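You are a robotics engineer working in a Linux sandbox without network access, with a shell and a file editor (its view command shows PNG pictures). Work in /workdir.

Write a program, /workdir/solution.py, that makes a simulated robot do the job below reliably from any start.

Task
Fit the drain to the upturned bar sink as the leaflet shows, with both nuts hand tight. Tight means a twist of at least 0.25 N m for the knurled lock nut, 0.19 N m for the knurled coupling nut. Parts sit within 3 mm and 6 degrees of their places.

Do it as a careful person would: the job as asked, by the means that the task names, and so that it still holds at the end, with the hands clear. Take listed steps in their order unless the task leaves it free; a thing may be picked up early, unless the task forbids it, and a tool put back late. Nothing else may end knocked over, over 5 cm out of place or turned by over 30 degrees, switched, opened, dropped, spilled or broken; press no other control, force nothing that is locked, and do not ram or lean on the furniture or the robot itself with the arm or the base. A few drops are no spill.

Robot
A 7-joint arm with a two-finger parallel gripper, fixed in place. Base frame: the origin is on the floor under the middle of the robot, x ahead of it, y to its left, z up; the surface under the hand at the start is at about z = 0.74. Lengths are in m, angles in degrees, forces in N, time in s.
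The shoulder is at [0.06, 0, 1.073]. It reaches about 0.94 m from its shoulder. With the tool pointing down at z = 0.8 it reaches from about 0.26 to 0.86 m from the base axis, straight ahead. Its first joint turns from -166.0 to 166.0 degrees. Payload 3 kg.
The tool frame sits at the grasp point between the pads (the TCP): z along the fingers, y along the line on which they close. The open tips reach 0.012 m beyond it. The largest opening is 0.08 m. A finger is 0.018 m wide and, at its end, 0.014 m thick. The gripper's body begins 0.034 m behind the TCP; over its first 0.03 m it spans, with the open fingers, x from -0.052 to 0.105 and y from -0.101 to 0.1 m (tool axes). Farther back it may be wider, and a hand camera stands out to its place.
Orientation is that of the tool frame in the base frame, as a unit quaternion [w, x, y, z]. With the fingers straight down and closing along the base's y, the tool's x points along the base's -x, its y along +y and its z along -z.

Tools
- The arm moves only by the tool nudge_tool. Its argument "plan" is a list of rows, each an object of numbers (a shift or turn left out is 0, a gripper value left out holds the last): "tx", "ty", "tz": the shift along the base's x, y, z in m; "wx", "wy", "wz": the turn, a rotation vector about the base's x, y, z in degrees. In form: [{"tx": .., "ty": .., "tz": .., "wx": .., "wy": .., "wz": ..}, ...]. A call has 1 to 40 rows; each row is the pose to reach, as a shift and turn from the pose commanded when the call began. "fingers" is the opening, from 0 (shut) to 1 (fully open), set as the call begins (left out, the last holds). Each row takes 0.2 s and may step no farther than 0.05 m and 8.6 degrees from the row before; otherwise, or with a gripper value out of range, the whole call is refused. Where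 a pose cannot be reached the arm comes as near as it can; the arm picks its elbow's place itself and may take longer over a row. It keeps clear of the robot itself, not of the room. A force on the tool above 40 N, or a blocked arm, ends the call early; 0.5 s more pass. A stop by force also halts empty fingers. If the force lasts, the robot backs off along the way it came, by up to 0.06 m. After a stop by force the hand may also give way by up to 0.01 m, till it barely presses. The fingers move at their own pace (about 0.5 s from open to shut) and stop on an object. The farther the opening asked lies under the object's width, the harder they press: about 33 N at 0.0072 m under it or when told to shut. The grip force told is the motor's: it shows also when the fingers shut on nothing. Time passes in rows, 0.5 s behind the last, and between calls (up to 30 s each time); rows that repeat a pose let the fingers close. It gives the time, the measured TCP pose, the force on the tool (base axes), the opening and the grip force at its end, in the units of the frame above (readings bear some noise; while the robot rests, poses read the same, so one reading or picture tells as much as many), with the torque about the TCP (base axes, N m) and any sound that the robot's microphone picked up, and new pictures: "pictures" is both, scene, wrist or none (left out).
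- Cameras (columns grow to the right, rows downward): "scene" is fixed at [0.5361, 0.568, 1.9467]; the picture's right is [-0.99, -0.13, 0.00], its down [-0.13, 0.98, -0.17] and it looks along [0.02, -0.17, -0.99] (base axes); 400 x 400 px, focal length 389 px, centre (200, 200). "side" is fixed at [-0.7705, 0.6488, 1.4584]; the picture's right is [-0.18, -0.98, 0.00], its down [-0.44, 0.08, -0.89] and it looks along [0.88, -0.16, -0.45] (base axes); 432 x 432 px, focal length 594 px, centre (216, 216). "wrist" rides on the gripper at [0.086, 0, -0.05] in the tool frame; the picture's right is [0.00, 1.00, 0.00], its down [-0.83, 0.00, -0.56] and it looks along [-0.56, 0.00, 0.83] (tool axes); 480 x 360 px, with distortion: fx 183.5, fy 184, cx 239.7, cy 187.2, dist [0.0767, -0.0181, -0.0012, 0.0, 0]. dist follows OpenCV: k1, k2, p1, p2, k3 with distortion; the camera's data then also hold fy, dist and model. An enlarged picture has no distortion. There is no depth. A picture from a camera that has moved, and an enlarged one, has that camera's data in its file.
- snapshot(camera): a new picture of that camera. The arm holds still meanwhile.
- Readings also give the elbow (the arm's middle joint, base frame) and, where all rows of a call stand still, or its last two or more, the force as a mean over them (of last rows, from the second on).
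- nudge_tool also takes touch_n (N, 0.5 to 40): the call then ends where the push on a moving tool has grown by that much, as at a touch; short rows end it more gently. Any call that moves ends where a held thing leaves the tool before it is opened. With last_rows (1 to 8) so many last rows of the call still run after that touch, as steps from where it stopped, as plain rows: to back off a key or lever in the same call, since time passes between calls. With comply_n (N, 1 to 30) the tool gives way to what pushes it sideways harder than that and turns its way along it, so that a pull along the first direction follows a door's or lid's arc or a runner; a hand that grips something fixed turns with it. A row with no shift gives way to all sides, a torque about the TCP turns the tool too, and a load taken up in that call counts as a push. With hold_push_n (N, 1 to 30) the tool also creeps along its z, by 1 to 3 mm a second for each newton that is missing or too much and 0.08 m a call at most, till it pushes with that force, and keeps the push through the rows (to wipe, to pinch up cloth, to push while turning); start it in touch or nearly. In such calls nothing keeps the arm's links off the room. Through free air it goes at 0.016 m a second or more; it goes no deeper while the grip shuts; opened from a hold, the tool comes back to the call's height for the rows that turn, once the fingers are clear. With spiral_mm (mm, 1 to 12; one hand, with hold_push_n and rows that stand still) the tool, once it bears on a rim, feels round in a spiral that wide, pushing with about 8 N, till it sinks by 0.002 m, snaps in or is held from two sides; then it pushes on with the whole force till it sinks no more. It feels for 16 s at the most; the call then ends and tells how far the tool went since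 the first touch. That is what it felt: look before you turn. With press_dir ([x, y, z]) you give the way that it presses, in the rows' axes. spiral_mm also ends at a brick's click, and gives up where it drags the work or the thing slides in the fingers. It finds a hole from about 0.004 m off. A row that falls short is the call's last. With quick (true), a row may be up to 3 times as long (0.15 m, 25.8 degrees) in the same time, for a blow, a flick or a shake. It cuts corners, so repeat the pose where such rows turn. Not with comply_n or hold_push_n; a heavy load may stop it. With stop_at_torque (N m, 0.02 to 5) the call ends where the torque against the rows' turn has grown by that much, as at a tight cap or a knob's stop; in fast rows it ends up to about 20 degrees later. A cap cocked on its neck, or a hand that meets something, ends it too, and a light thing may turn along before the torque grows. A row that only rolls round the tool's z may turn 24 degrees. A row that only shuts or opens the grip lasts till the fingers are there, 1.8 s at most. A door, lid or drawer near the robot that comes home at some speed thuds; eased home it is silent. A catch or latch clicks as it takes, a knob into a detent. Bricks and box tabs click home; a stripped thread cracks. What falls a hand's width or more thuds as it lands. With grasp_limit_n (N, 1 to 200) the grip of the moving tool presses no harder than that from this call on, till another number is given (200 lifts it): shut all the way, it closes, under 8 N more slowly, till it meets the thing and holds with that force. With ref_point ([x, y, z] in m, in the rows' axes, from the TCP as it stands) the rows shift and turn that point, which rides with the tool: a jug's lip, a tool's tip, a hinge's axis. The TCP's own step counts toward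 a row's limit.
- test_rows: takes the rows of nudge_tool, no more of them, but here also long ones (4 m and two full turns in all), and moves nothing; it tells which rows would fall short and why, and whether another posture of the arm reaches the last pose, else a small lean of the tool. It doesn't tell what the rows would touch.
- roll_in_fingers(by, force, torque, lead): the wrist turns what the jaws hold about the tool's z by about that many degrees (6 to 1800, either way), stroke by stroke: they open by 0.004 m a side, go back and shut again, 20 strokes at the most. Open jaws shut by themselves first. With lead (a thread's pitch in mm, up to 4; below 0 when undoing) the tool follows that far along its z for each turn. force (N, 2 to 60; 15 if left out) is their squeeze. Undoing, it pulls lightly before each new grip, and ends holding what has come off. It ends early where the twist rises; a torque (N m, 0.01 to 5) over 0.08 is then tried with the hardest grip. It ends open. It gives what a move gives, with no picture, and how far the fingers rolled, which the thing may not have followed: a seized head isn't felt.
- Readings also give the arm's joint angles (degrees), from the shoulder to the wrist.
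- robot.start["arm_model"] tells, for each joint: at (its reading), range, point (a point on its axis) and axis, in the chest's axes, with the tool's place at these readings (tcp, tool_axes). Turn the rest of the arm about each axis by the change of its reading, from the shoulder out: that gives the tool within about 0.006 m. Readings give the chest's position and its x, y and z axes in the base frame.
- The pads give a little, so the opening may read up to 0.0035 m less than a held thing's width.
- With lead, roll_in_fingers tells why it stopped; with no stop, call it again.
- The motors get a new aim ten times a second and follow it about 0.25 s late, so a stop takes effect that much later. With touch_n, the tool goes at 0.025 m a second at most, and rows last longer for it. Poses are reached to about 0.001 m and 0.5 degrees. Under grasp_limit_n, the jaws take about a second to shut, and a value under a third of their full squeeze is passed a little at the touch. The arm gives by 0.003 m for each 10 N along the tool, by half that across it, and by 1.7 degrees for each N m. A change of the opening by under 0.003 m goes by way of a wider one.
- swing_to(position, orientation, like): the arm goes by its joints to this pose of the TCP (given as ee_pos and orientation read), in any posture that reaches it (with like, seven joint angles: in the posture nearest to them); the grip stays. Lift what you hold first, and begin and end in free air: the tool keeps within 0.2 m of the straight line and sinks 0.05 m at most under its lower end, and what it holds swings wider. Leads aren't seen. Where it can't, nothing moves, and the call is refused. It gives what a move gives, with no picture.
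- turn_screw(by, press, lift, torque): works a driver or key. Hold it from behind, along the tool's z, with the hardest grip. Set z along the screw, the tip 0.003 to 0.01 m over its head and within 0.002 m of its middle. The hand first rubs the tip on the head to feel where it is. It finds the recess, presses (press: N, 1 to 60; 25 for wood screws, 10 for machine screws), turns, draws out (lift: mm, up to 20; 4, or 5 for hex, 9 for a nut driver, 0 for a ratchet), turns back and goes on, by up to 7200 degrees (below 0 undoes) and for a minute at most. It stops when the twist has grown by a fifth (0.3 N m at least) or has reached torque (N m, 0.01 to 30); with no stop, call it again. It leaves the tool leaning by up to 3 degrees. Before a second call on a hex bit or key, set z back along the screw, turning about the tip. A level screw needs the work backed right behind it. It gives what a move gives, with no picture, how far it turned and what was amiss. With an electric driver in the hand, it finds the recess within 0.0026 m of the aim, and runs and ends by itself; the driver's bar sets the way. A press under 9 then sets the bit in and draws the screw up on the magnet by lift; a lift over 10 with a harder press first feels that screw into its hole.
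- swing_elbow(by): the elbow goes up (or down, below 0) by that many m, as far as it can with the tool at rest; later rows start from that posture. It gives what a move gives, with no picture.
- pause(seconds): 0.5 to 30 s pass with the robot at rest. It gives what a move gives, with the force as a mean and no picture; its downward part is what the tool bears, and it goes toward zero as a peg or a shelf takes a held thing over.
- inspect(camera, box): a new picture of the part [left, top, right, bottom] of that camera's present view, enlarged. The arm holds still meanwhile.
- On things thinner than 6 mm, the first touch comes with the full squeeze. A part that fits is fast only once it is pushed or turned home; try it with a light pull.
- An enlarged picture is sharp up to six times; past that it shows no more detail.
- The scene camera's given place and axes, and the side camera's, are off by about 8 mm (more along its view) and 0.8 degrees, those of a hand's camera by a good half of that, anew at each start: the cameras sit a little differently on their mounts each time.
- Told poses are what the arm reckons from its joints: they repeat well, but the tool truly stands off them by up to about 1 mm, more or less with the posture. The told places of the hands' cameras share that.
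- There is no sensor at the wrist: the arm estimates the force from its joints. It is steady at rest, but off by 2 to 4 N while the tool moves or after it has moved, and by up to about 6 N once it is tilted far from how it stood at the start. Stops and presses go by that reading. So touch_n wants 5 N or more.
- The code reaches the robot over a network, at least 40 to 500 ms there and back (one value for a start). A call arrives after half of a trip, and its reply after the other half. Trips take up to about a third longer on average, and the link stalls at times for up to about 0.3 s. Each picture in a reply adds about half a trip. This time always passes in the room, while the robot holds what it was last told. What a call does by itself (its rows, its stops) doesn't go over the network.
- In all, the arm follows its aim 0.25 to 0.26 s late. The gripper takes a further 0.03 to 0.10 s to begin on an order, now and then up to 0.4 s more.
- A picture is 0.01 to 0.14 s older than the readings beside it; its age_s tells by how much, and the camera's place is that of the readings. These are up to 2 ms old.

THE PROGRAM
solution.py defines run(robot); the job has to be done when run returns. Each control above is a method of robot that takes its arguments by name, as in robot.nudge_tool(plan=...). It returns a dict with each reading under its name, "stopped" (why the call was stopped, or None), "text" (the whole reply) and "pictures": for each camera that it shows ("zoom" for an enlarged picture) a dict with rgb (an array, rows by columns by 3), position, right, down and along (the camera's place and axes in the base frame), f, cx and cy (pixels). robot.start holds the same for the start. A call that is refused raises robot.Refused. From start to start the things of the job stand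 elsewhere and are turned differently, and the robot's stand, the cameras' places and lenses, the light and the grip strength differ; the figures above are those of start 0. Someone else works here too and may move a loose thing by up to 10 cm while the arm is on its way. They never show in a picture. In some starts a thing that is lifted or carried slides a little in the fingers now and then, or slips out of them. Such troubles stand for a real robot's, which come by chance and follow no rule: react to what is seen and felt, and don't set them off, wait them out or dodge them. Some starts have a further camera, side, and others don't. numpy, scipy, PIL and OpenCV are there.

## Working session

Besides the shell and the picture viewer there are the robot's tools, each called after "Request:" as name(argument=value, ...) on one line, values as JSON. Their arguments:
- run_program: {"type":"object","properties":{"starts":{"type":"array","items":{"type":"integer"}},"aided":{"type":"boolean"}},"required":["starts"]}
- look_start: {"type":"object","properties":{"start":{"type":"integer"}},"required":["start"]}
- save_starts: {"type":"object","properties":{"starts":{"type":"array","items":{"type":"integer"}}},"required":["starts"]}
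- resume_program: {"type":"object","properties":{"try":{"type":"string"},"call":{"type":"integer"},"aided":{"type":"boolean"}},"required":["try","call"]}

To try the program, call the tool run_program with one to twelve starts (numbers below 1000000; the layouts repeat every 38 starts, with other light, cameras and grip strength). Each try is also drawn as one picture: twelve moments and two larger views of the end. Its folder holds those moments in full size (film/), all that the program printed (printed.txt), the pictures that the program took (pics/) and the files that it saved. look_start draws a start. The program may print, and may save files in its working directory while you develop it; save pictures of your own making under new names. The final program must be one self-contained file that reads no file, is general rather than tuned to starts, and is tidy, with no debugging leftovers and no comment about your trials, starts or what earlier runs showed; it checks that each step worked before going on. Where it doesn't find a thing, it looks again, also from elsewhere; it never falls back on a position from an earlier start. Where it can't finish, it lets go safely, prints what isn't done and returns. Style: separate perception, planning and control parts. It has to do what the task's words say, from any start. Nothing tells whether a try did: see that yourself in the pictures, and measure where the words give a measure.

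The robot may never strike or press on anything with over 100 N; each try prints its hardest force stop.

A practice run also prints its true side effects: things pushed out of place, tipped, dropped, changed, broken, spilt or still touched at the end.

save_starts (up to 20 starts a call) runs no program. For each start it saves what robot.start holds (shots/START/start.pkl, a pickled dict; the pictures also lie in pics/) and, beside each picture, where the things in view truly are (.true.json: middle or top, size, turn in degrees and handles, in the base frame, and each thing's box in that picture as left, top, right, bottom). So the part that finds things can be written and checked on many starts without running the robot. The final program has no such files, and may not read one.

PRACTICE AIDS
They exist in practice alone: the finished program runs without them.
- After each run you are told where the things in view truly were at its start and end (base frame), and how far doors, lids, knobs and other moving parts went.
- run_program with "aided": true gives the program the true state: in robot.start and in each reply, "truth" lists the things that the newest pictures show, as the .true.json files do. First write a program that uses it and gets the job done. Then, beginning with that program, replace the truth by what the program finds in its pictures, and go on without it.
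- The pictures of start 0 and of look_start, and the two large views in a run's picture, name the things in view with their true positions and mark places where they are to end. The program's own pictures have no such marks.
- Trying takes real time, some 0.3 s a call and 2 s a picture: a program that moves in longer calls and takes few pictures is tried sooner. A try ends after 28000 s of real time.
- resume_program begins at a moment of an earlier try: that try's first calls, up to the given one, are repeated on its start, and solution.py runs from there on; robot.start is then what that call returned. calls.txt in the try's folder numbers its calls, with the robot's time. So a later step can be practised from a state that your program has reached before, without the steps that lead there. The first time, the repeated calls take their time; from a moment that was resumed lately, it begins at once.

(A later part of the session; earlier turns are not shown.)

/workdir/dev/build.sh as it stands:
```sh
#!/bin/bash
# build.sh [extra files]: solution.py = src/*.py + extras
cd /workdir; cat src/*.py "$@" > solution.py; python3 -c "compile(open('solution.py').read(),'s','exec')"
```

```bash
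cd /workdir && cat src/b_percept.py
```

```text
# ======================================================================================
# Perception
# ======================================================================================

LEAST_SCORE, FAIR_SCORE, SURE_SCORE = 0.25, 0.38, 0.55


class View:
    """One picture with its camera, and the edges in it.

    mount: how the camera truly stands off its told place, in its own axes.
    screens: (shape, pose) pairs of things that may stand in the way.
    cast: the tint that the light and the camera give to what is grey.
    """

    def __init__(self, picture, mount=None, screens=(), cast=0.0):
        self.rgb, self.cast = np.ascontiguousarray(picture["rgb"]), cast
        u, _, vt = np.linalg.svd(np.array([picture["right"], picture["down"], picture["along"]], float).T)
        self.told = Pose(np.array(picture["position"], float), u @ vt)
        self.camera = self.told if mount is None else self.told @ mount
        self.focal = np.array([picture["f"], picture.get("fy", picture["f"])], float)
        self.centre = np.array([picture["cx"], picture["cy"]], float) - 0.5
        self.dist = np.array(picture.get("dist", np.zeros(5)), float)
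        self.size = np.array(self.rgb.shape[1::-1])
        self.screens = list(screens)
        self.tone = cv2.GaussianBlur(np.sqrt(self.rgb.astype(np.float32) + 12) * 20, (0, 0), 0.8)
        self._edges, self._fields = None, {}

    def seen_from(self, camera, screens):
        """The same lens at another place, to tell what it would show."""
        view = copy.copy(self)
        view.camera, view.screens = camera, list(screens)
        return view

    def project(self, points, camera=None):
        q = (camera or self.camera).to_local(points)
        xy = q[..., :2] / np.maximum(q[..., 2:], 1e-3)
        if self.dist.any():
            k1, k2, p1, p2, _ = self.dist
            x, y = xy[..., 0], xy[..., 1]
            r2 = np.minimum(x * x + y * y, 3.5)
            gain = 1 + k1 * r2 + k2 * r2 * r2
            xy = np.stack([x * gain + 2 * p1 * x * y + p2 * (r2 + 2 * x * x),
                           y * gain + 2 * p2 * x * y + p1 * (r2 + 2 * y * y)], axis=-1)
        return xy * self.focal + self.centre

    def scale(self, point):
        """Pixels to the metre at that point."""
        return self.focal[0] / max(self.camera.to_local(point)[2], 0.02)

    def shows(self, points, margin=3):
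        """Which points are in the picture with nothing known before them."""
        xy = self.project(points)
        seen = ((xy > margin) & (xy < self.size - 1 - margin)).all(axis=-1)
        for shape, pose in self.screens:
            seen &= ~shape.hides(pose.to_local(points), pose.to_local(self.camera.p))
        return seen

    def holds(self, part, pose):
        """Whether most of the part is in view."""
        return self.shows(pose.to_world(part.frame())).mean() > 0.7

    def edges(self):
        if self._edges is None:
            self._edges = find_edges(self.tone)
        return self._edges

    def field(self, blur):
        if blur not in self._fields:
            self._fields[blur] = spread_edges(self.edges()[0], blur)
        return self._fields[blur]


def sample(image, xy):
    """The image's values at the pixels xy, an array of any shape."""
    points = np.asarray(xy, np.float32).reshape(-1, 2)
    padded = np.resize(points, (max(1, -(-len(points) // 1024)), 1024, 2))
    values = cv2.remap(image, padded, None, cv2.INTER_LINEAR, borderMode=cv2.BORDER_CONSTANT)
    return values.reshape((-1,) + image.shape[2:])[:len(points)].reshape(np.shape(xy)[:-1] + image.shape[2:])


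def find_edges(tone):
    """Thin colour edges as (cos, sin) of twice their normal's angle, and the level of the grain."""
    gx = cv2.Sobel(tone, cv2.CV_32F, 1, 0, scale=1 / 8)
    gy = cv2.Sobel(tone, cv2.CV_32F, 0, 1, scale=1 / 8)
    double = np.dstack([(gx * gx - gy * gy).sum(axis=2), 2 * (gx * gy).sum(axis=2)])
    power = np.linalg.norm(double, axis=2)
    strength = np.sqrt(power)
    grain = max(float(np.percentile(strength[strength > 0], 40)), 0.6) if strength.any() else 1.0
    angle = np.arctan2(double[..., 1], double[..., 0]) / 2
    across = np.dstack([np.cos(angle), np.sin(angle)])
    grid = np.dstack(np.meshgrid(*(np.arange(n, dtype=np.float32) for n in tone.shape[1::-1])))
    ridge = (strength >= sample(strength, grid + across)) & (strength > sample(strength, grid - across))
    weight = ridge * power / (power + (3.5 * grain) ** 2) * np.abs(across).max(axis=2).clip(0.75, 1)
    return (double / (power[..., None] + 1e-9) * weight[..., None]).astype(np.float32), grain


def spread_edges(edges, blur):
    """Edges blurred so that one clear line still reads about 1 along its middle."""
    field = cv2.GaussianBlur(edges, (0, 0), blur) * np.float32(blur * np.sqrt(2 * np.pi))
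    return field / np.maximum(1, np.linalg.norm(field, axis=2, keepdims=True))


def visible_outline(view, shape, pose, step):
    """The edge points that the view should show (shape's frame), their pixels and their normals."""
    eye = pose.to_local(view.camera.p)
    points, tangents = shape.outline(eye, step)
    keep = view.shows(pose.to_world(points))
    keep[keep] = ~shape.hides(points[keep], eye)
    points, tangents = points[keep], tangents[keep]
    xy = view.project(pose.to_world(points))
    along = view.project(pose.to_world(points + 0.2 * MM * tangents)) - xy
    keep = np.linalg.norm(along, axis=1) > 0.25 * 0.2 * MM * view.scale(pose.p)
    return points[keep], xy[keep], unit(along[keep]) @ np.array([[0, 1], [-1, 0]])


def agreement(views, shape, pose, shifts, tolerance, step=2.5 * MM, crosswise=False):
    """How well the pictures' edges bear the shape out (0 to 1) at each shift from the pose.

    crosswise: only those edges count that run across the main direction, which no straight lines can mimic.
    """
    total, count = np.zeros(len(shifts)), 0
    for view in views:
        points, _, normals = visible_outline(view, shape, pose, step)
        wanted = np.c_[normals[:, 0] ** 2 - normals[:, 1] ** 2, 2 * normals[:, 0] * normals[:, 1]]
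        if crosswise:
            across = wanted @ unit(wanted.sum(axis=0)) < 0.3
            points, wanted = points[across], wanted[across]
        if len(points) == 0:
            continue
        field = view.field(max(0.8, round(tolerance * view.scale(pose.p) * 2) / 2))
        xy = view.project(pose.to_world(points)[None] + shifts[:, None])
        total += (sample(field, xy) * wanted).sum(axis=(1, 2))
        count += len(points)
    return total / max(count, 25)


def search(views, shape, poses, reach):
    """The best of the poses, each shifted by up to reach along the base's axes; the first is favoured."""
    step = max(0.8 * MM, max(reach) / 8, 0.8 / max(v.scale(poses[0].p) for v in views))
    best = (-1.0, poses[0])
    for pose in poses:
        shifts = lattice(reach, step)
        scores = agreement(views, shape, pose, shifts, 0.5 * step, 4 * MM) * (1.08 if pose is poses[0] else 1)
        if scores.max() > best[0]:
            best = (float(scores.max()), pose.shifted(shifts[scores.argmax()]))
    pose = best[1]
    shifts = lattice(np.minimum(reach, 1.4 * step), step / 3)
    scores = agreement(views, shape, pose, shifts, 0.2 * step)
    return pose.shifted(shifts[scores.argmax()])


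def match_edges(view, shape, pose, window, step=1.5 * MM):
    """Pairs the shape's outline with edges within window pixels: points, pixels found, normals."""
    points, xy, normals = visible_outline(view, shape, pose, step)
    offsets = np.arange(-window - 1.5, window + 1.6, 0.5)
    line = xy[:, None] + offsets[:, None] * normals[:, None]
    side = normals[:, None, ::-1] * [1, -1]
    profile = (sample(view.tone, line + side) + sample(view.tone, line) + sample(view.tone, line - side)) / 3
    slope = np.linalg.norm(profile[:, 2:] - profile[:, :-2], axis=2)
    before, here, after = slope[:, :-2], slope[:, 1:-1], slope[:, 2:]
    offsets = offsets[2:-2]
    peak = (here > before) & (here >= after) & (here > 2.5 * view.edges()[1])
    merit = peak * np.sqrt(here) * np.exp(-(offsets / window) ** 2)
    rows, best = np.arange(len(points)), merit.argmax(axis=1)
    a, b, c = before[rows, best], here[rows, best], after[rows, best]
    keep = merit[rows, best] > 0
    found = xy + (offsets[best] + 0.25 * (a - c) / np.minimum(a - 2 * b + c, -1e-6))[:, None] * normals
    return points[keep], found[keep], normals[keep]


def edge_gaps(view, pose, match, camera=None):
    points, found, normals = match
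    return ((view.project(pose.to_world(points), camera) - found) * normals).sum(axis=1)


def refine(views, shape, pose, give, windows=(3, 2, 1.5)):
    """Fits the pose to the edges. give: the play of its shift (mm) and turn (degrees) in its own axes."""
    give = np.array(give, float)

    def moved(x):
        return pose @ Pose(x[:3] * give[:3] * MM, turn(x[3:] * give[3:]))

    x = np.zeros(6)
    for window in windows:
        matches = [match_edges(view, shape, moved(x), window) for view in views]
        x = least_squares(lambda y: np.concatenate([edge_gaps(v, moved(y), m) for v, m in zip(views, matches)] + [y]),
                          x, loss="soft_l1", f_scale=0.5, max_nfev=15).x
    return moved(x)


def fit_score(view, shape, pose, crosswise=False):
    return float(agreement([view], shape, pose, np.zeros((1, 3)), 0.3 * MM, 1.5 * MM, crosswise)[0])


def colour_cast(views):
    """The tint of pictures that show mostly the grey sink."""
    red, green, blue = np.log(np.vstack([view.rgb[::4, ::4].reshape(-1, 3) for view in views]) + 8.0).T
    return np.array([np.median(red - green), np.median(green - blue), 0])


def likeness(view, shape, pose):
    """How well the colour at that place suits the part (0 to 1). A lying tube mirrors all and has none of its own."""
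    if shape is TAILPIECE and has_toppled(shape, pose):
        return 1.0
    points, wanted = shape.swatch(pose.to_local(view.camera.p))
    points = pose.to_world(points)
    points = points[view.shows(points)]
    if len(points) < 5:
        return 0.0
    red, green, blue = np.log(sample(view.rgb, view.project(points)) + 8.0).mean(axis=0)
    tint = np.array([red - green, green - blue, green - np.log(np.median(view.rgb[::4, ::4]) + 8)])
    unlike = np.linalg.norm((tint - view.cast - wanted) / [0.09, 0.12, 0.25])
    return float(np.exp(-0.5 * max(0.0, unlike - 1.3) ** 2))


@dataclass
class Sighting:
    shape: object
    pose: Pose
    fit: float
    colour: float = 1.0

    @property
    def score(self):
        return self.fit * (0.3 + 0.7 * self.colour)


def score_of(sighting):
    return sighting.score


def leaning(pose, angles, directions=8):
    """The pose, and the same tipped by each of the angles in several directions."""
    return [pose] + [pose @ Pose(np.zeros(3), turn(angle * heading(360 * k / directions)))
                     for angle in angles for k in range(directions)]


def examine(view, part, poses, reach):
    """Fits a part to the picture, beginning from the best of the poses. From afar, its height and tilt stay."""
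    pose = search([view], part, poses, reach)
    give = (4, 4, 4, 8, 8, 0) if view.scale(pose.p) * MM > 2.2 else (4, 4, 0.3, 0.5, 0.5, 0)
    pose = refine([view], part, pose, give, (4, 2.5, 1.5))
    return Sighting(part, pose, fit_score(view, part, pose), likeness(view, part, pose))


def examine_both_ways(view, part, poses, reach):
    """The same for a part that may lie the other way round."""
    seen = examine(view, part, poses, reach)
    if part in WIDE_RINGS:
        return seen
    other = examine(view, part, [seen.pose @ Pose(np.zeros(3), turn([180, 0, 0]))], [3 * MM] * 3)
    return max(seen, other, key=lambda sighting: sighting.fit)


def examine_held(view, part, poses, reach):
    """The same for a part right before the camera, where an edge is soon taken for its neighbour.

    Each pose is tried, and the one that accounts for most of the picture's edges is taken.
    """
    def support(pose):
        length = len(visible_outline(view, part, pose, 1.5 * MM)[0])
        return (fit_score(view, part, pose) + fit_score(view, part, pose, crosswise=True)) * length ** 0.35

    best = max((refine([view], part, search([view], part, [pose], reach), (4, 4, 4, 8, 8, 0), (9, 7, 5, 4, 3, 2, 1.5))
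                for pose in poses), key=support)
    return Sighting(part, best, fit_score(view, part, best))


def spot_part(view, part, floor, tile, ground):
    """Where a part may stand near the floor, a list of points with tile between them, on the ground's height."""
    peaks = []
    for point in floor:
        pose = upright(point + part.height / 2 * UP)
        step = max(2 * MM, 1.6 / view.scale(pose.p))
        shifts = lattice((0.6 * tile, 0.6 * tile, 0), step)
        scores = agreement([view], part, pose, shifts, 0.6 * step, 5 * MM)
        peaks.append((scores.max(), pose.shifted(shifts[scores.argmax()])))
    peaks = [(score * (0.3 + 0.7 * likeness(view, part, pose)), pose) for score, pose in peaks
             if score > 0.12 and view.holds(part, pose)]
    return [examine(view, part, rests(view, part, pose, ground), (8 * MM, 8 * MM, 0)) for pose in best_few(peaks, 3)]


def best_few(peaks, count):
    """The best poses of the (score, pose) pairs, without those that are much the same as a better one."""
    kept = []
    for score, pose in sorted(peaks, key=lambda peak: -peak[0]):
        if score > 0.1 and len(kept) < count and not any(alike(pose, other) for other in kept):
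            kept.append(pose)
    return kept


def rests(view, part, pose, ground):
    """How a part that shows at the pose may truly rest: on the ground there, tipped over an edge, or on rails."""
    sight = (view.camera.p - pose.p) / (view.camera.p - pose.p)[2]
    pose = pose.shifted((ground(pose.p) + part.depth(pose.axis) - pose.p[2]) * sight)
    poses = [pose] + [pose.shifted(RAILS_HEIGHT * sight)] * (part in THIN_RINGS)
    heights = ground(pose.to_world(part.frame(5 * MM)))
    if np.ptp(heights) > 5 * MM and part is not TAILPIECE:
        poses += leaning(pose.shifted((heights.max() - ground(pose.p)) * sight), [15])
    return poses


def stances(part):
    """Turns that point the part's axis in all directions."""
    step = 10 if part is TAILPIECE else 15
    return [turn(tip * heading(yaw)) for tip in range(0, 91 if part in WIDE_RINGS else 181, step)
            for yaw in np.linspace(0, 360, max(1, round(360 / step * np.sin(np.radians(tip)))), endpoint=False)]


def study(views, part, place, reach):
    """Fits a part that may lie in any way to pictures from two sides. What it rests on is within reach of the place."""
    shifts, peaks = lattice(reach, 3 * MM), []
    for stance in stances(part):
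        pose = Pose(place + part.depth(stance[:, 2]) * UP, stance)
        scores = agreement(views, part, pose, shifts, 2 * MM, 5 * MM)
        peaks.append((scores.max(), pose.shifted(shifts[scores.argmax()])))
    sightings = [Sighting(part, upright(place), 0.0)]
    for pose in best_few(peaks, 8):
        pose = search(views, part, leaning(pose, [5], 6), (8 * MM, 8 * MM, 12 * MM))
        pose = refine(views, part, pose, (4, 4, 4, 8, 8, 0), (6, 4, 2.5, 1.5))
        fit = min(max(fit_score(view, part, pose, crosswise=True) for view in views),
                  *(fit_score(view, part, pose) for view in views))
        sightings.append(Sighting(part, pose, fit, max(likeness(view, part, pose) for view in views)))
    return max(sightings, key=score_of)


def novelties(before, now, was, points):
    """Where a view has edges that an earlier one lacks, as (amount, point) pairs.

    points: a square grid on the ground. was: where these lay when the earlier picture was taken.
    """
    slopes, shown = [], True
    for view, grid in ((before, was), (now, points)):
        slopes.append(np.linalg.norm(np.gradient(sample(view.tone, view.project(grid)), axis=(0, 1)), axis=(0, 3)))
        shown &= view.shows(grid.reshape(-1, 3)).reshape(grid.shape[:2])
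    fresh = (slopes[1] - 1.3 * cv2.dilate(slopes[0], np.ones((5, 5)))) / (3 * now.edges()[1]) - 0.5
    amount = cv2.GaussianBlur(fresh.clip(0, 1) * shown, (0, 0), 15)
    peaks = (amount == cv2.dilate(amount, np.ones((41, 41)))) & (amount > 0.025)
    return list(zip(amount[peaks], points[peaks]))


def alike(a, b):
    return np.linalg.norm(a.p - b.p) < 15 * MM and angle_between(a.axis, b.axis) < 25


def clash(a, b):
    """Whether two sightings cannot both be true."""
    return a.shape is b.shape or apart(a.pose.p, b.pose.p) < 0.6 * (a.shape.radius + b.shape.radius)


def spot_sink(view, places, tile):
    """Finds the sink by the pads on its bottom, near one of the places (of the spud's mouth)."""
    step = 7 * MM
    shifts = lattice((tile / 2, tile / 2, 0), step)
    peaks = []
    for place in places:
        for yaw in np.arange(0, 180, 7.5):
            pose = Pose(place, turn(yaw * UP))
            scores = agreement([view], SINK, pose, shifts, 0.5 * step, 7 * MM)
            peaks.append((scores.max(), pose.shifted(shifts[scores.argmax()])))
    best = [pose for _, pose in sorted(peaks, key=lambda peak: -peak[0])[:4]]
    return max((examine_sink(view, pose, (half - 3, half, half + 3), 8 * MM) for pose in best for half in (0, 180)),
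               key=score_of, default=Sighting(SINK, None, 0.0))


def examine_sink(view, pose, angles, reach):
    """Fits the sink to the picture, beginning from the pose turned by the best of the angles."""
    pose = search([view], SINK, [pose.turned(turn(a * UP), pose.p) for a in angles], (reach, reach, 0))
    pose = refine([view], SINK, pose, (3, 3, 1.5, 0, 0, 2))
    return Sighting(SINK, pose, fit_score(view, SINK, pose))


def calibrate(views, sink):
    """Fits the hand camera's mount and the sink's pose to pictures taken from several sides.

    Returns the mount, the sink's pose and the median misfit in pixels.
    """
    seen = []
    for view in views:
        pose = search([view], SINK, [sink.turned(turn(a * UP), sink.p) for a in (-2, 0, 2)], [14 * MM] * 3)
        seen.append(refine([view], SINK, pose, (5, 5, 5, 1.5, 1.5, 2), (5, 3, 2)))

    def unpack(x):
        return Pose(x[:3] * MM, turn(x[3:6])), Pose(sink.p + x[6:9] * MM, turn(x[9] * UP) @ sink.R)

    def gaps(x):
        mount, pose = unpack(x)
        return np.concatenate([edge_gaps(v, pose, m, v.told @ mount) for v, m in zip(views, matches)]
                              + [x[:3] / 10, x[3:6]])

    x = np.zeros(10)
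    for window in (2, 3, 2):
        matches = [match_edges(view, SINK, pose, window) for view, pose in zip(views, seen)]
        x = least_squares(gaps, x, loss="soft_l1", f_scale=0.5).x
        mount, pose = unpack(x)
        seen = [pose] * len(views)
        for view in views:
            view.camera = view.told @ mount
    return mount, pose, float(np.median(np.abs(gaps(x))))
```

```bash
cd /workdir && cat src/c_plan.py
```

```text
# ======================================================================================
# Planning
# ======================================================================================

def hand_axes(yaw, lean=0.0):
    """The tool's axes with the hand camera facing yaw and the fingers leaning forward that way."""
    return turn(yaw * UP) @ turn([0, -lean, 0]) @ np.diag([-1.0, 1.0, -1.0])


class Kinematics:
    """The arm's joints, from the model that the robot gives of itself."""
    MARGIN = 4.0

    def __init__(self, start):
        model, chest = start["arm_model"], np.array(start["chest position"])
        self.at = np.array(model["at"], float)
        self.low, self.high = np.array(model["range"], float).T + [[self.MARGIN], [-self.MARGIN]]
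        self.points = np.array(model["point"]) + chest
        self.axes = unit(model["axis"])
        tool_axes = Rotation.from_matrix(np.array(model["tool_axes"]).T).as_matrix()
        self.tool = Pose(np.array(model["tcp"]) + chest, tool_axes)
        self.shoulder = self.points[1]

    def forward(self, joints):
        """The tool's pose, and a point on each joint's axis with that axis."""
        rotations = turn(self.axes * (joints - self.at)[:, None])
        link, points, axes = upright(np.zeros(3)), [], []
        for point, axis, rotation in zip(self.points, self.axes, rotations):
            points.append(link.to_world(point))
            axes.append(link.R @ axis)
            link = link @ Pose(point - rotation @ point, rotation)
        return link @ self.tool, np.array(points), np.array(axes)

    def solve(self, pose, like):
        """Joint angles near like that reach the pose with the elbow up, or None."""
        joints = np.array(like, float)
        low = np.maximum(self.low, [-360, -360, -360, 31, -360, -360, -360])
        for count in range(60):
            tool, points, axes = self.forward(joints)
            error = np.r_[pose.p - tool.p, 0.3 * np.radians(rotvec_of(pose.R @ tool.R.T))]
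            if np.linalg.norm(error) < 0.3 * MM and count > 4:
                return joints
            jacobian = np.vstack([np.cross(axes, tool.p - points).T, 0.3 * axes.T])
            jacobian[:, (joints <= low) | (joints >= self.high)] *= 0.2
            inverse = jacobian.T @ np.linalg.inv(jacobian @ jacobian.T + 2e-4 * np.eye(6))
            ease = np.zeros(7)
            ease[2] = -0.5 * np.radians(joints[2]) * (count < 12)
            step = np.degrees(inverse @ error + ease - inverse @ (jacobian @ ease))
            joints = np.clip(joints + step * min(1, 20 / (np.abs(step).max() + 1e-9)), low, self.high)
        return None

    def posture(self, pose):
        """The plain posture for a pose: elbow up, forearm toward the wrist. None if out of reach."""
        wrist = pose.p - 0.21 * pose.axis
        first = azimuth(wrist - self.shoulder)
        yaw = azimuth(np.cross(pose.R[:, 1], UP))
        last = wrap(first - yaw + 45) - 45
        return self.solve(pose, [first, 25, 0, 100, 0, 55, np.clip(last, self.low[6], self.high[6])])


class Scene:
    """What stands where. The bench's frame is the sink's first, with y away from the robot."""
    BOARD = np.array([[-440, -180], [440, 160]]) * MM
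    TABLE = np.array([[-800, -225], [455, 500]]) * MM
    TILE = 0.06

    def __init__(self, sink):
        self.sink = sink
        self.bench = sink if sink.R[:, 1] @ sink.p > 0 else sink.turned(turn(180 * UP), sink.p)
        self.board_z = sink.p[2] - SINK.HEIGHT
        self.over_parts = self.board_z + TAILPIECE.height + 0.015
        self.loose = {}
        self.fitted = {}
        self.rails = []

    def on_axis(self, part, foot):
        """The pose of a part on the spud's axis with its foot that high over the mouth."""
        return upright(self.sink.p + (foot + part.height / 2) * UP)

    def foot(self, part, pose):
        """How high over the spud's mouth the middle of the part's foot is."""
        return pose.p[2] - part.height / 2 - self.sink.p[2]

    def is_at_spud(self, pose):
        return apart(pose.p, self.sink.p) < 0.018

    def is_under_mouth(self, part, pose):
        return pose.p[2] + part.extent(pose.axis[2]) < self.sink.p[2]

    def note_fitted(self, part, pose):
        self.fitted[part] = self.sink.inverse() @ pose

    def note(self, sighting):
        """Takes a sighting of a loose part in place of those that it contradicts."""
        part, place = sighting.shape, sighting.pose.p
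        self.loose = {shape: old for shape, old in self.loose.items() if not clash(old, sighting)}
        self.loose[part] = sighting
        raised = abs(place[2] - part.height / 2 - self.board_z - RAILS_HEIGHT) < 3.5 * MM
        if part in THIN_RINGS and raised and tilt(part, sighting.pose) < 5:
            self.rails = [pose for pose in self.rails if apart(pose.p, place) > 0.03]
            self.rails.append(Pose(flat(place) + self.board_z * UP, self.bench.R))

    def things(self, but=()):
        everything = [(part, seen.pose) for part, seen in self.loose.items()] + [(RAILS, pose) for pose in self.rails]
        everything += [(part, self.sink @ pose) for part, pose in self.fitted.items()]
        return [(shape, pose) for shape, pose in everything if shape not in but]

    def within(self, points, bounds, margin=0.0):
        q = self.bench.to_local(points)[..., :2]
        return ((q > bounds[0] + margin) & (q < bounds[1] - margin)).all(axis=-1)

    def screens(self, *but):
        """What may hide other things from a camera."""
        return [(SINK, self.sink)] + [(s, p) for s, p in self.things(but) if s is TAILPIECE or s in self.fitted]

    def ground(self, points):
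        """The height of the surface under the points."""
        out = np.abs(self.sink.to_local(points)[..., :2]).max(axis=-1)
        z = np.where(self.within(points, self.BOARD), self.board_z, self.board_z - SINK.BOARD_THICKNESS)
        z = np.where(out < 141 * MM, self.board_z + 2 * MM, z)
        return np.where(out < 100 * MM, self.sink.p[2] - SINK.SPUD_HEIGHT, z)

    def floor(self, middle, half):
        """Points spread over the bench round the sink, within half of the middle."""
        points = self.sink.to_world(lattice((0.7, 0.4, 0), self.TILE))
        out = np.abs(self.sink.to_local(points)[:, :2]).max(axis=1)
        points = points[(out > 0.15) & self.within(points, self.TABLE, -self.TILE / 2)]
        points = points[np.abs((points - middle) @ self.bench.R)[:, :2].max(axis=1) < half + self.TILE / 2]
        return np.c_[points[:, :2], self.ground(points)]

    def chart(self, middle, half, earlier_sink):
        """A fine grid on the ground round the middle, and where its points lay when the sink had the earlier pose."""
        steps = np.arange(-half, half, 1.5 * MM)
        points = middle + np.stack(np.meshgrid(steps, steps, [0]), axis=-1)[:, :, 0] @ self.bench.R.T
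        points[..., 2] = self.ground(points)
        on_sink = points[..., 2:] > self.board_z + MM
        return points, np.where(on_sink, earlier_sink.to_world(self.sink.to_local(points)), points)

    def leaflet_foot(self):
        """How near the leaflet may stand, in the bench's y: behind the board, and behind any part that lies there."""
        ends = [self.bench.to_local(seen.pose.p) + [0, part.extent(self.bench.R[:, 1] @ seen.pose.axis), 0]
                for part, seen in self.loose.items()]
        return max([0.19] + [y for x, y, _ in ends if x > -0.03])

    def room(self, points, but=()):
        """The least distance of the points from all that stands up from the ground."""
        q, b = self.sink.to_local(points), self.bench.to_local(points)
        over_top, off_axis = q[:, 2] + SINK.SPUD_HEIGHT, np.hypot(q[:, 0], q[:, 1])
        corner = np.abs(q[:, :2]) - (0.079 - 0.11 * np.minimum(over_top, 0))[:, None]
        height = points[:, 2] - self.board_z
        bowl = np.where(over_top < -2 * MM, outside(*corner.T) - 0.025, np.inf)
        spud = np.minimum(outside(off_axis - 0.019, q[:, 2]), outside(off_axis - 0.023, q[:, 2] + 0.024))
        leaflet = outside(0.9 * (self.leaflet_foot() + 0.45 * height - b[:, 1]), -0.03 - b[:, 0], height - 0.3)
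        tray = outside(b[:, 0] + 0.5, height - 0.07)
        others = [shape.distance(pose.to_local(points)) for shape, pose in self.things(but)]
        return float(np.min([bowl, spud, leaflet, tray] + others))

    def headroom(self, points):
        return float((points[:, 2] - self.ground(points)).min())


BODY_POINTS = np.vstack([block.surface(7 * MM) for block in BODY_BLOCKS[:-1]] + [BODY_BLOCKS[-1].surface(15 * MM)])


@functools.lru_cache(maxsize=64)
def finger_points(gap):
    return np.vstack([block.surface(4 * MM) for block in finger_blocks(gap)])


def hand_points(gap):
    return np.vstack([BODY_POINTS, finger_points(gap)])


def tip_depth(lean):
    """How far under the grasp point the fingertips reach when the hand leans."""
    return TIP * np.cos(np.radians(lean)) + 9.5 * MM * abs(np.sin(np.radians(lean)))


@dataclass
class Grasp:
    pose: Pose
    width: float
    opening: float
    hover: Pose
    across: bool


class Planner:
    """Chooses the hand's poses and the ways between them."""
    WRIST_REACH = 0.712
    SPINS = np.arange(-105, 196, 15)
    SLIDE = 0.06
    LEANS = (0, 8, -8, 15, -15, 22, -22, 30, -30, -38, -46, -54, -62)

    def __init__(self, kinematics, scene):
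        self.kinematics, self.scene = kinematics, scene
        self.shoulder = kinematics.shoulder

    def bearing(self, point):
        return azimuth(point - self.shoulder)

    def polar(self, pose):
        """A hand's pose as its radius, bearing, height, spin from that bearing, and tip."""
        level = pose.R @ hand_axes(0).T
        yaw = np.degrees(2 * np.arctan2(*Rotation.from_matrix(level).as_quat()[2:]))
        bearing = self.bearing(pose.p)
        return np.r_[apart(pose.p, self.shoulder), bearing, pose.p[2], wrap(yaw - bearing - 45) + 45,
                     rotvec_of(turn(-yaw * UP) @ level)[:2]]

    def from_polar(self, polar):
        radius, bearing, z, spin, *tip = polar
        return Pose(flat(self.shoulder) + radius * heading(bearing) + z * UP,
                    turn((bearing + spin) * UP) @ turn([*tip, 0]) @ hand_axes(0))

    def spin(self, pose):
        return self.polar(pose)[3]

    def wrist(self, pose):
        """About where the middle of the wrist is."""
        flange = pose.p - 0.207 * pose.axis
        out = flange - self.shoulder
        return flange - 0.088 * unit(out - (out @ pose.axis) * pose.axis)

    def overreach(self, pose):
        """How much farther from the shoulder the wrist would have to be than it easily goes."""
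        return max(0.0, np.linalg.norm(self.wrist(pose) - self.shoulder) - self.WRIST_REACH)

    def within_reach(self, pose):
        """The pose, drawn in toward the robot as far as the arm's reach asks."""
        for _ in range(4):
            pose = pose.shifted(-self.overreach(pose) * heading(self.bearing(pose.p)))
        return pose

    def reaches(self, pose):
        """Whether the arm gets there with its links clear of the scene."""
        joints = self.kinematics.posture(pose) if self.overreach(pose) < 0.012 else None
        if joints is None:
            return False
        points = self.kinematics.forward(joints)[1]
        return self.clears_links(np.vstack([np.linspace(points[3], points[5], 8), pose.p - 0.207 * pose.axis]))

    def clears_links(self, middles):
        """Whether there is room for the arm's thick links round these points."""
        over_bowl = SINK.BOWL.distance(self.scene.sink.to_local(middles)).min()
        return min(self.scene.room(middles), self.scene.headroom(middles), over_bowl) > 0.07

    def clearance(self, poses, points, but=()):
        return min(min(self.scene.room(q, but), self.scene.headroom(q)) for q in (p.to_world(points) for p in poses))

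    def between(self, start, goal):
        a, b = self.polar(start), self.polar(goal)
        change = np.abs(b - a)
        length = np.linalg.norm([change[0], np.radians(change[1]) * max(a[0], b[0]), change[2]])
        turned = np.linalg.norm([b[1] + b[3] - a[1] - a[3], *change[4:]])
        count = int(max(length / 0.03, turned / 7)) + 1
        return [self.from_polar(a + (b - a) * k / count) for k in range(1, count)] + [goal]

    def route(self, start, goal, points):
        """Poses from start to goal that keep the points (tool frame) clear: up, round and down."""
        least = min(self.clearance([start, goal], points), 4 * MM) - MM
        near = apart(start.p, goal.p) < 0.03 and np.linalg.norm(rotvec_of(goal.R @ start.R.T)) < 20
        if near and self.clearance(self.between(start, goal), points) > least:
            return self.between(start, goal)
        for z in np.arange(min(start.p[2], goal.p[2]), 1.3, 0.015):
            a, b = (self.within_reach(p.shifted((z - p.p[2]) * UP)) if z > p.p[2] else p for p in (start, goal))
            across = [a] + [self.within_reach(pose) for pose in self.between(a, b)[:-1]] + [b]
            lowest = min(pose.to_world(points)[:, 2].min() for pose in across)
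            if (lowest > self.scene.over_parts and self.clearance(across, points) > 0.018
                    and self.clears_links(np.array([self.wrist(pose) for pose in across]))):
                up, down = self.between(start, a), self.between(b, goal)
                if self.clearance(up + down, points) > least:
                    return up + across[1:] + down
        raise NoWay("there is no clear way")

    def lookout(self, start, target, height, merit):
        """A pose that high over the target for the hand camera. merit tells how good a pose's view is (0 to 1)."""
        options, points = [], hand_points(FULL_GAP)
        for spin in (0, 45, -45, 90, -90, 135, 180):
            yaw = self.bearing(target) + spin
            pose = Pose(target + height * UP + (0.064 - 0.45 * height) * heading(yaw), hand_axes(yaw))
            while self.clearance([self.within_reach(pose)], points) < 0.025:
                pose = pose.shifted(0.01 * UP)
            pose = self.within_reach(pose)
            cost = (5 * (1 - merit(pose)) + np.linalg.norm(pose.p - target) / height
                    + abs(spin) / 400 + abs(spin - self.spin(start)) / 600)
            options.append((cost, pose))
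        return self.first_reached(options, lambda pose: [pose], "there is no place to look from")

    def first_reached(self, options, poses_of, trouble):
        for _, option in sorted(options, key=lambda option: option[0]):
            if all(self.reaches(pose) for pose in poses_of(option)):
                return option
        raise NoWay(trouble)

    def grasps_from_above(self, part, pose):
        """Ways to take a part by its upper end, each with its cost. The soft gasket is taken by its wall.

        A thin ring that lies flat on the ground is only caught by the whole edge of the fingertips, so with no lean.
        """
        handling = HANDLING[part]
        axis = np.sign(pose.axis[2]) * pose.axis if abs(pose.axis[2]) < np.cos(np.radians(5)) else UP
        wall = part.radius - handling.width / 2
        grips = [(0, -wall, 6 * MM), (0, wall, 6 * MM)] if part is GASKET else [(0, 0, 14 * MM), (0.7, 0, 7 * MM)]
        grounded = part in THIN_RINGS and pose.p[2] - part.height / 2 - self.scene.ground(pose.p) < 3 * MM
        for spin, lean, (cost, aside, play) in itertools.product(self.SPINS, [0] if grounded else self.LEANS, grips):
            R = turn_onto(UP, axis) @ hand_axes(self.bearing(pose.p) + spin, lean)
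            hand = Pose(pose.p + (handling.toe + tip_depth(lean) - part.height / 2) * axis + aside * R[:, 1], R)
            hover = hand.shifted((part.height - handling.toe + 0.022) * axis)
            yield cost + abs(lean) / 10, Grasp(hand, handling.width, handling.width + play, hover, False)

    def grasps_across(self, part, pose):
        """Ways to take a part that lies on its side or hangs on the spud, each with its cost."""
        width = HANDLING[part].width if part is TAILPIECE else 2 * part.radius
        holds = [(0, 23 * MM), (1.5, 5 * MM), (9, -22 * MM)] if part is TAILPIECE else [(0, 0.0)]
        for yaw, lean, play, (cost, along) in itertools.product(
                azimuth(pose.axis) + np.array([0, 180, 12, -12, 168, 192]), self.LEANS, (16 * MM, 8 * MM), holds):
            hold = pose.to_world(along * UP)
            ground = max(pose.p[2] - part.depth(pose.axis), self.scene.ground(hold))
            hand = Pose(flat(hold) + max(hold[2], ground + tip_depth(lean) + 1.5 * MM) * UP, hand_axes(yaw, lean))
            cost += abs(lean) / 30 + 10 * abs(pose.axis @ hand.R[:, 1]) + (16 * MM - play) / 0.008
            yield cost, Grasp(hand, width, width + play, hand.shifted((part.radius + 0.03) * UP), True)

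    def tilt_left(self, part, pose, hand):
        """The least tilt that the hand, holding the part like that, can give it close over the board."""
        leans = np.radians(np.arange(-79, 41) if part is TAILPIECE else np.arange(-58, 31))
        x, _, z = pose.axis @ hand.R
        upward = -x * np.sin(leans) - z * np.cos(leans)
        return np.degrees(np.arccos(min(1.0, (np.abs(upward) if part in WIDE_RINGS else upward).max())))

    def grasp(self, start, part, pose, shunned=()):
        """The best way to take the part. shunned: hand poses that have not worked."""
        options = []
        hangs = part in WIDE_RINGS and self.scene.is_at_spud(pose) and tilt(part, pose) > 15
        ways = self.grasps_across if hangs or lies_on_its_side(part, pose) else self.grasps_from_above
        for cost, grasp in ways(part, pose):
            hand, spin = grasp.pose, self.spin(grasp.pose)
            body_room = self.clearance([hand], BODY_POINTS) if self.overreach(hand) < 0.012 else 0
            blocks = sum(abs(hand.R[:, 1] @ other.R[:, 1]) > 0.9 and apart(hand.p, other.p) < 0.06 for other in shunned)
            if body_room < 4 * MM or blocks > 2:
                continue
            fingers = hand.to_world(finger_points(grasp.opening))
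            buried = max(0.0, -self.scene.headroom(fingers))
            room = self.scene.room(fingers + buried * UP, (part, RAILS) if part is GASKET else (part,))
            cost += (abs(spin - 30) / 150 + abs(spin - self.spin(start)) / 300 + self.overreach(hand) / 0.003
                     + 3 * max(0, 1 - room / 0.007) + 4 * max(0, 1 - body_room / 0.022) + 4 * blocks + buried / 0.002)
            if has_toppled(part, pose):
                cost += np.clip(self.tilt_left(part, pose, hand) - 8, 0, 20 if part is TAILPIECE else 180) / 2.5
            if room > 0.5 * MM and buried < 9 * MM:
                options.append((cost, grasp))
        return self.first_reached(options, lambda grasp: [grasp.pose, grasp.hover], "there is no way to take it")

    def slides(self, part, pose):
        """The directions in which a part can slide that far, each with the cost of the place that it comes to."""
        frame, scene = pose.to_world(part.frame()), self.scene
        level, least = scene.ground(frame), min(scene.room(frame, (part,)), 4 * MM) - MM
        for yaw in np.r_[azimuth(scene.sink.R[:, 0]) + np.arange(0, 360, 30), azimuth(pose.axis), azimuth(-pose.axis)]:
            way = heading(yaw)
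            swept = np.vstack([frame + share * self.SLIDE * way for share in (1 / 3, 2 / 3, 1)])
            end = pose.p + self.SLIDE * way
            if (scene.room(swept, [part]) > least and scene.within(end, Scene.TABLE, 0.035)
                    and scene.ground(end) > level.min() - 3 * MM and scene.ground(swept).max() < level.max() + MM):
                crowding = max(0.0, 0.1 - scene.room(end[None], (part,)))
                yield (crowding + 2 * max(0.0, apart(end, self.shoulder) - 0.6)) / 0.02, way

    def shoving(self, part, pose, shunned=()):
        """The open hand's way to slide a part that it cannot take to a better place, with one finger.

        The finger goes into a ring that lies flat, and behind anything else. shunned: hand poses tried before.
        """
        scene, fingers, options = self.scene, finger_points(FULL_GAP), []
        hollow = part in WIDE_RINGS and not has_toppled(part, pose)
        for (cost, way), aside in itertools.product(self.slides(part, pose), [0] if hollow else [0, -9 * MM, 9 * MM]):
            first = 8 * MM if hollow else -part.extent(-way @ pose.axis) - 18 * MM
            stations = np.linspace(first, first + self.SLIDE + 8 * MM, 4)
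            tips = flat(pose.p) + aside * np.cross(UP, way) + stations[:, None] * way
            cost += abs(aside) / 0.009
            tips[:, 2] = min(scene.ground(np.vstack([tips, pose.p])).max(), pose.p[2]) + MM
            for spin, lean, side in itertools.product(self.SPINS, self.LEANS[:10], (-1, 1)):
                R = hand_axes(self.bearing(pose.p) + spin, lean)
                finger = flat(R @ [0, side * (FULL_GAP / 2 + 7 * MM), TIP]) - tip_depth(lean) * UP
                hands = [Pose(tip - finger, R) for tip in tips]
                strain = max(self.overreach(hands[0]), self.overreach(hands[-1]))
                if strain > 5 * MM or scene.room(hands[0].to_world(fingers), [part] if hollow else []) < 3 * MM:
                    continue
                room = min(self.clearance(hands[::3], BODY_POINTS),
                           *(scene.room(hand.to_world(fingers), [part]) for hand in hands))
                if room > 4 * MM and self.clearance(hands, fingers, [part]) > -4 * MM:
                    over = hands[0].shifted((2 * part.depth(pose.axis) + 0.025) * UP)
                    tried = sum(apart(over.p, other.p) < 0.02 for other in shunned)
                    options.append((cost + 4 * max(0, 1 - room / 0.022) + strain / 0.003 + abs(lean) / 30 + 3 * tried,
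                                    [over] + hands))
        return self.first_reached(options, list, "there is no way to take it or to shove it to a better place")

    def stands(self, part, held, gap):
        """The leans and heights at which the hand can set the held part on the ground, the most upright first.

        A tube that would fall over again is rather laid down flat, to be taken better from there.
        """
        stands = []
        for lean in range(-79, 41, 2):
            hand = Pose(np.zeros(3), hand_axes(0, lean))
            rest, left = part.depth((hand @ held).axis) - (hand @ held).p[2], tilt(part, hand @ held)
            height = max(rest, MM - hand.to_world(finger_points(gap))[:, 2].min(),
                         6 * MM - hand.to_world(BODY_POINTS)[:, 2].min())
            if height < rest + 5 * MM:
                stands.append((16 + abs(left - 90) if part is TAILPIECE and left > 16 else left, lean, height))
        return [stand[1:] for stand in sorted(stands)]

    def setting_up(self, start, part, held, gap):
        """The hand's pose that sets a toppled part on a free spot of the board, as upright as the hand can lean."""
        scene, points, options = self.scene, hand_points(gap + 0.012), []
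        stands = list(enumerate(self.stands(part, held, gap)[:18:3]))
        for spot in scene.floor(start.p, 0.8):
            crowding, radius = max(0.0, 0.11 - scene.room(spot[None] + 0.02 * UP)), apart(spot, self.shoulder)
            if not scene.within(spot, Scene.BOARD, 0.05) or crowding > 0.05 or radius > 0.76:
                continue
            for (rank, (lean, height)), swing in itertools.product(stands, (0, -30, 30, -60, -90)):
                hand = Pose(spot + height * UP, hand_axes(self.bearing(spot) + (165 if lean < 0 else 15) + swing, lean))
                room = scene.room(hand.to_world(points))
                if room > 0.02:
                    options.append((10 * rank + apart(spot, start.p) / 0.15 + abs(swing) / 60 + max(0, 2 - room / 0.03)
                                    + crowding / 0.015 + max(0.0, 0.58 - radius) / 0.04, hand))
        return self.first_reached(options, lambda hand: [hand], "there is no free spot to set it up")

    def presenting(self, part, held, axes, target):
        """The hand's pose, with about those axes, that has the held part upright at the target."""
        axes = turn_onto(top_side(part, Pose(target, axes) @ held), UP) @ axes
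        return Pose(target - axes @ held.p, axes)

    def lowest_foot(self, part, held, axes, gap):
        """How far down the axis the hand can take the part's foot."""
        handling, fingers = HANDLING[part], finger_points(gap)
        for foot in np.arange(handling.seat - 1.5 * MM, handling.entry + 0.015, MM):
            hand = self.presenting(part, held, axes, self.scene.on_axis(part, foot).p)
            if self.clearance([hand], fingers) > 0.5 * MM and self.clearance([hand], BODY_POINTS) > 3 * MM:
                return foot
        return np.inf

    def placing(self, start, part, held, gap):
        """The hand's axes for setting the held part on the spud."""
        handling, options = HANDLING[part], []
        level = self.presenting(part, held, start.R, self.scene.sink.p)
        for spin in self.SPINS:
            axes = turn((spin - self.spin(level)) * UP) @ level.R
            foot = self.lowest_foot(part, held, axes, gap)
            if np.isfinite(foot):
                poses = [self.presenting(part, held, axes, self.scene.on_axis(part, z).p)
                         for z in (foot, handling.entry + 0.045)]
                options.append((foot / 0.003 + abs(spin - 20) / 100 + abs(spin - self.spin(start)) / 150, poses))
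        return self.first_reached(options, list, "there is no way to set it on")[0].R

    def on_nut(self, part, middle, turned, back=0.0):
        """The hand on a nut that it has turned by that angle, or drawn back from there.

        The lock nut is taken from above. The tailpiece stands over the coupling nut, so that is taken from the side.
        """
        middle, yaw = middle - PITCH * turned / 360 * UP, self.bearing(middle) - turned
        if part is LOCK_NUT:
            return Pose(middle + (7.5 * MM + back) * UP, hand_axes(yaw + 105))
        return Pose(middle - (3 * MM + back) * heading(yaw - 25) + 3 * MM * UP, hand_axes(yaw + 155, -79))

    def stroke(self, part, middle):
        """The first and last angle of the longest stroke on the nut that the arm can make."""
        for length in range(LONGEST_STROKE[part], 45, -10):
            for first in (0, 10, -10, 20, 30):
                if all(self.reaches(self.on_nut(part, middle, first + share * length)) for share in (0, 0.5, 1)):
                    return first, first + length
        raise NoWay("the hand cannot get round it")

    def levelling(self, start, part, pose):
        """The hand's way to take a ring across where it is caught on the spud's mouth, and to turn it level."""
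        mouth, axis, options = self.scene.sink.p, top_side(part, pose), []
        for yaw, lean in itertools.product(azimuth(axis) + np.array([0, 180]), self.LEANS):
            hand = Pose(pose.p, hand_axes(yaw, lean))
            hand = hand.shifted(-4 * MM * hand.axis)
            level = hand.turned(turn_onto(axis, UP), pose.p).shifted(mouth - 0.013 * UP - pose.p)
            if self.clearance([hand, level], BODY_POINTS) > 3 * MM:
                cost = angle_between(hand.axis + level.axis, -UP) / 10 + abs(self.spin(hand) - self.spin(start)) / 150
                options.append((cost, [hand.shifted(0.05 * UP), hand, level]))
        return self.first_reached(options, list, "there is no way to get it off the spud's mouth")

    def pressing(self, part, pose, gap):
        """The hand's way to push the high side of a ring that hangs on the spud outward and down, with one finger."""
        mouth, high = self.scene.sink.p, -unit(flat(top_side(part, pose)))
        bearing = self.bearing(mouth)
        axes = hand_axes(bearing + wrap(2 * (azimuth(high) + 90 - bearing - 20)) / 2 + 20)
        caught = SINK.SHOULDER + part.height
        stations = [(20.3 * MM, 8 * MM), (20.3 * MM, caught), (24.2 * MM, caught - 4.5 * MM),
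                    (24.2 * MM, max(HANDLING[part].seat + part.height, -0.042))]
        return [Pose(mouth + (radius - gap / 2) * high + (tips + TIP) * UP, axes) for radius, tips in stations]
```

```bash
cd /workdir && bash dev/build.sh && wc -l solution.py && grep -n "open(\|pickle\|imwrite\|truth\|debug" solution.py | grep -v "arm.open\|def open"; python3 -m pyflakes solution.py 2>&1 | head; awk 'length>120' solution.py | wc -l; cp solution.py dev/solution_clean_ctx11.py
```

```text
2022 solution.py
python3.13: No module named pyflakes
0
```

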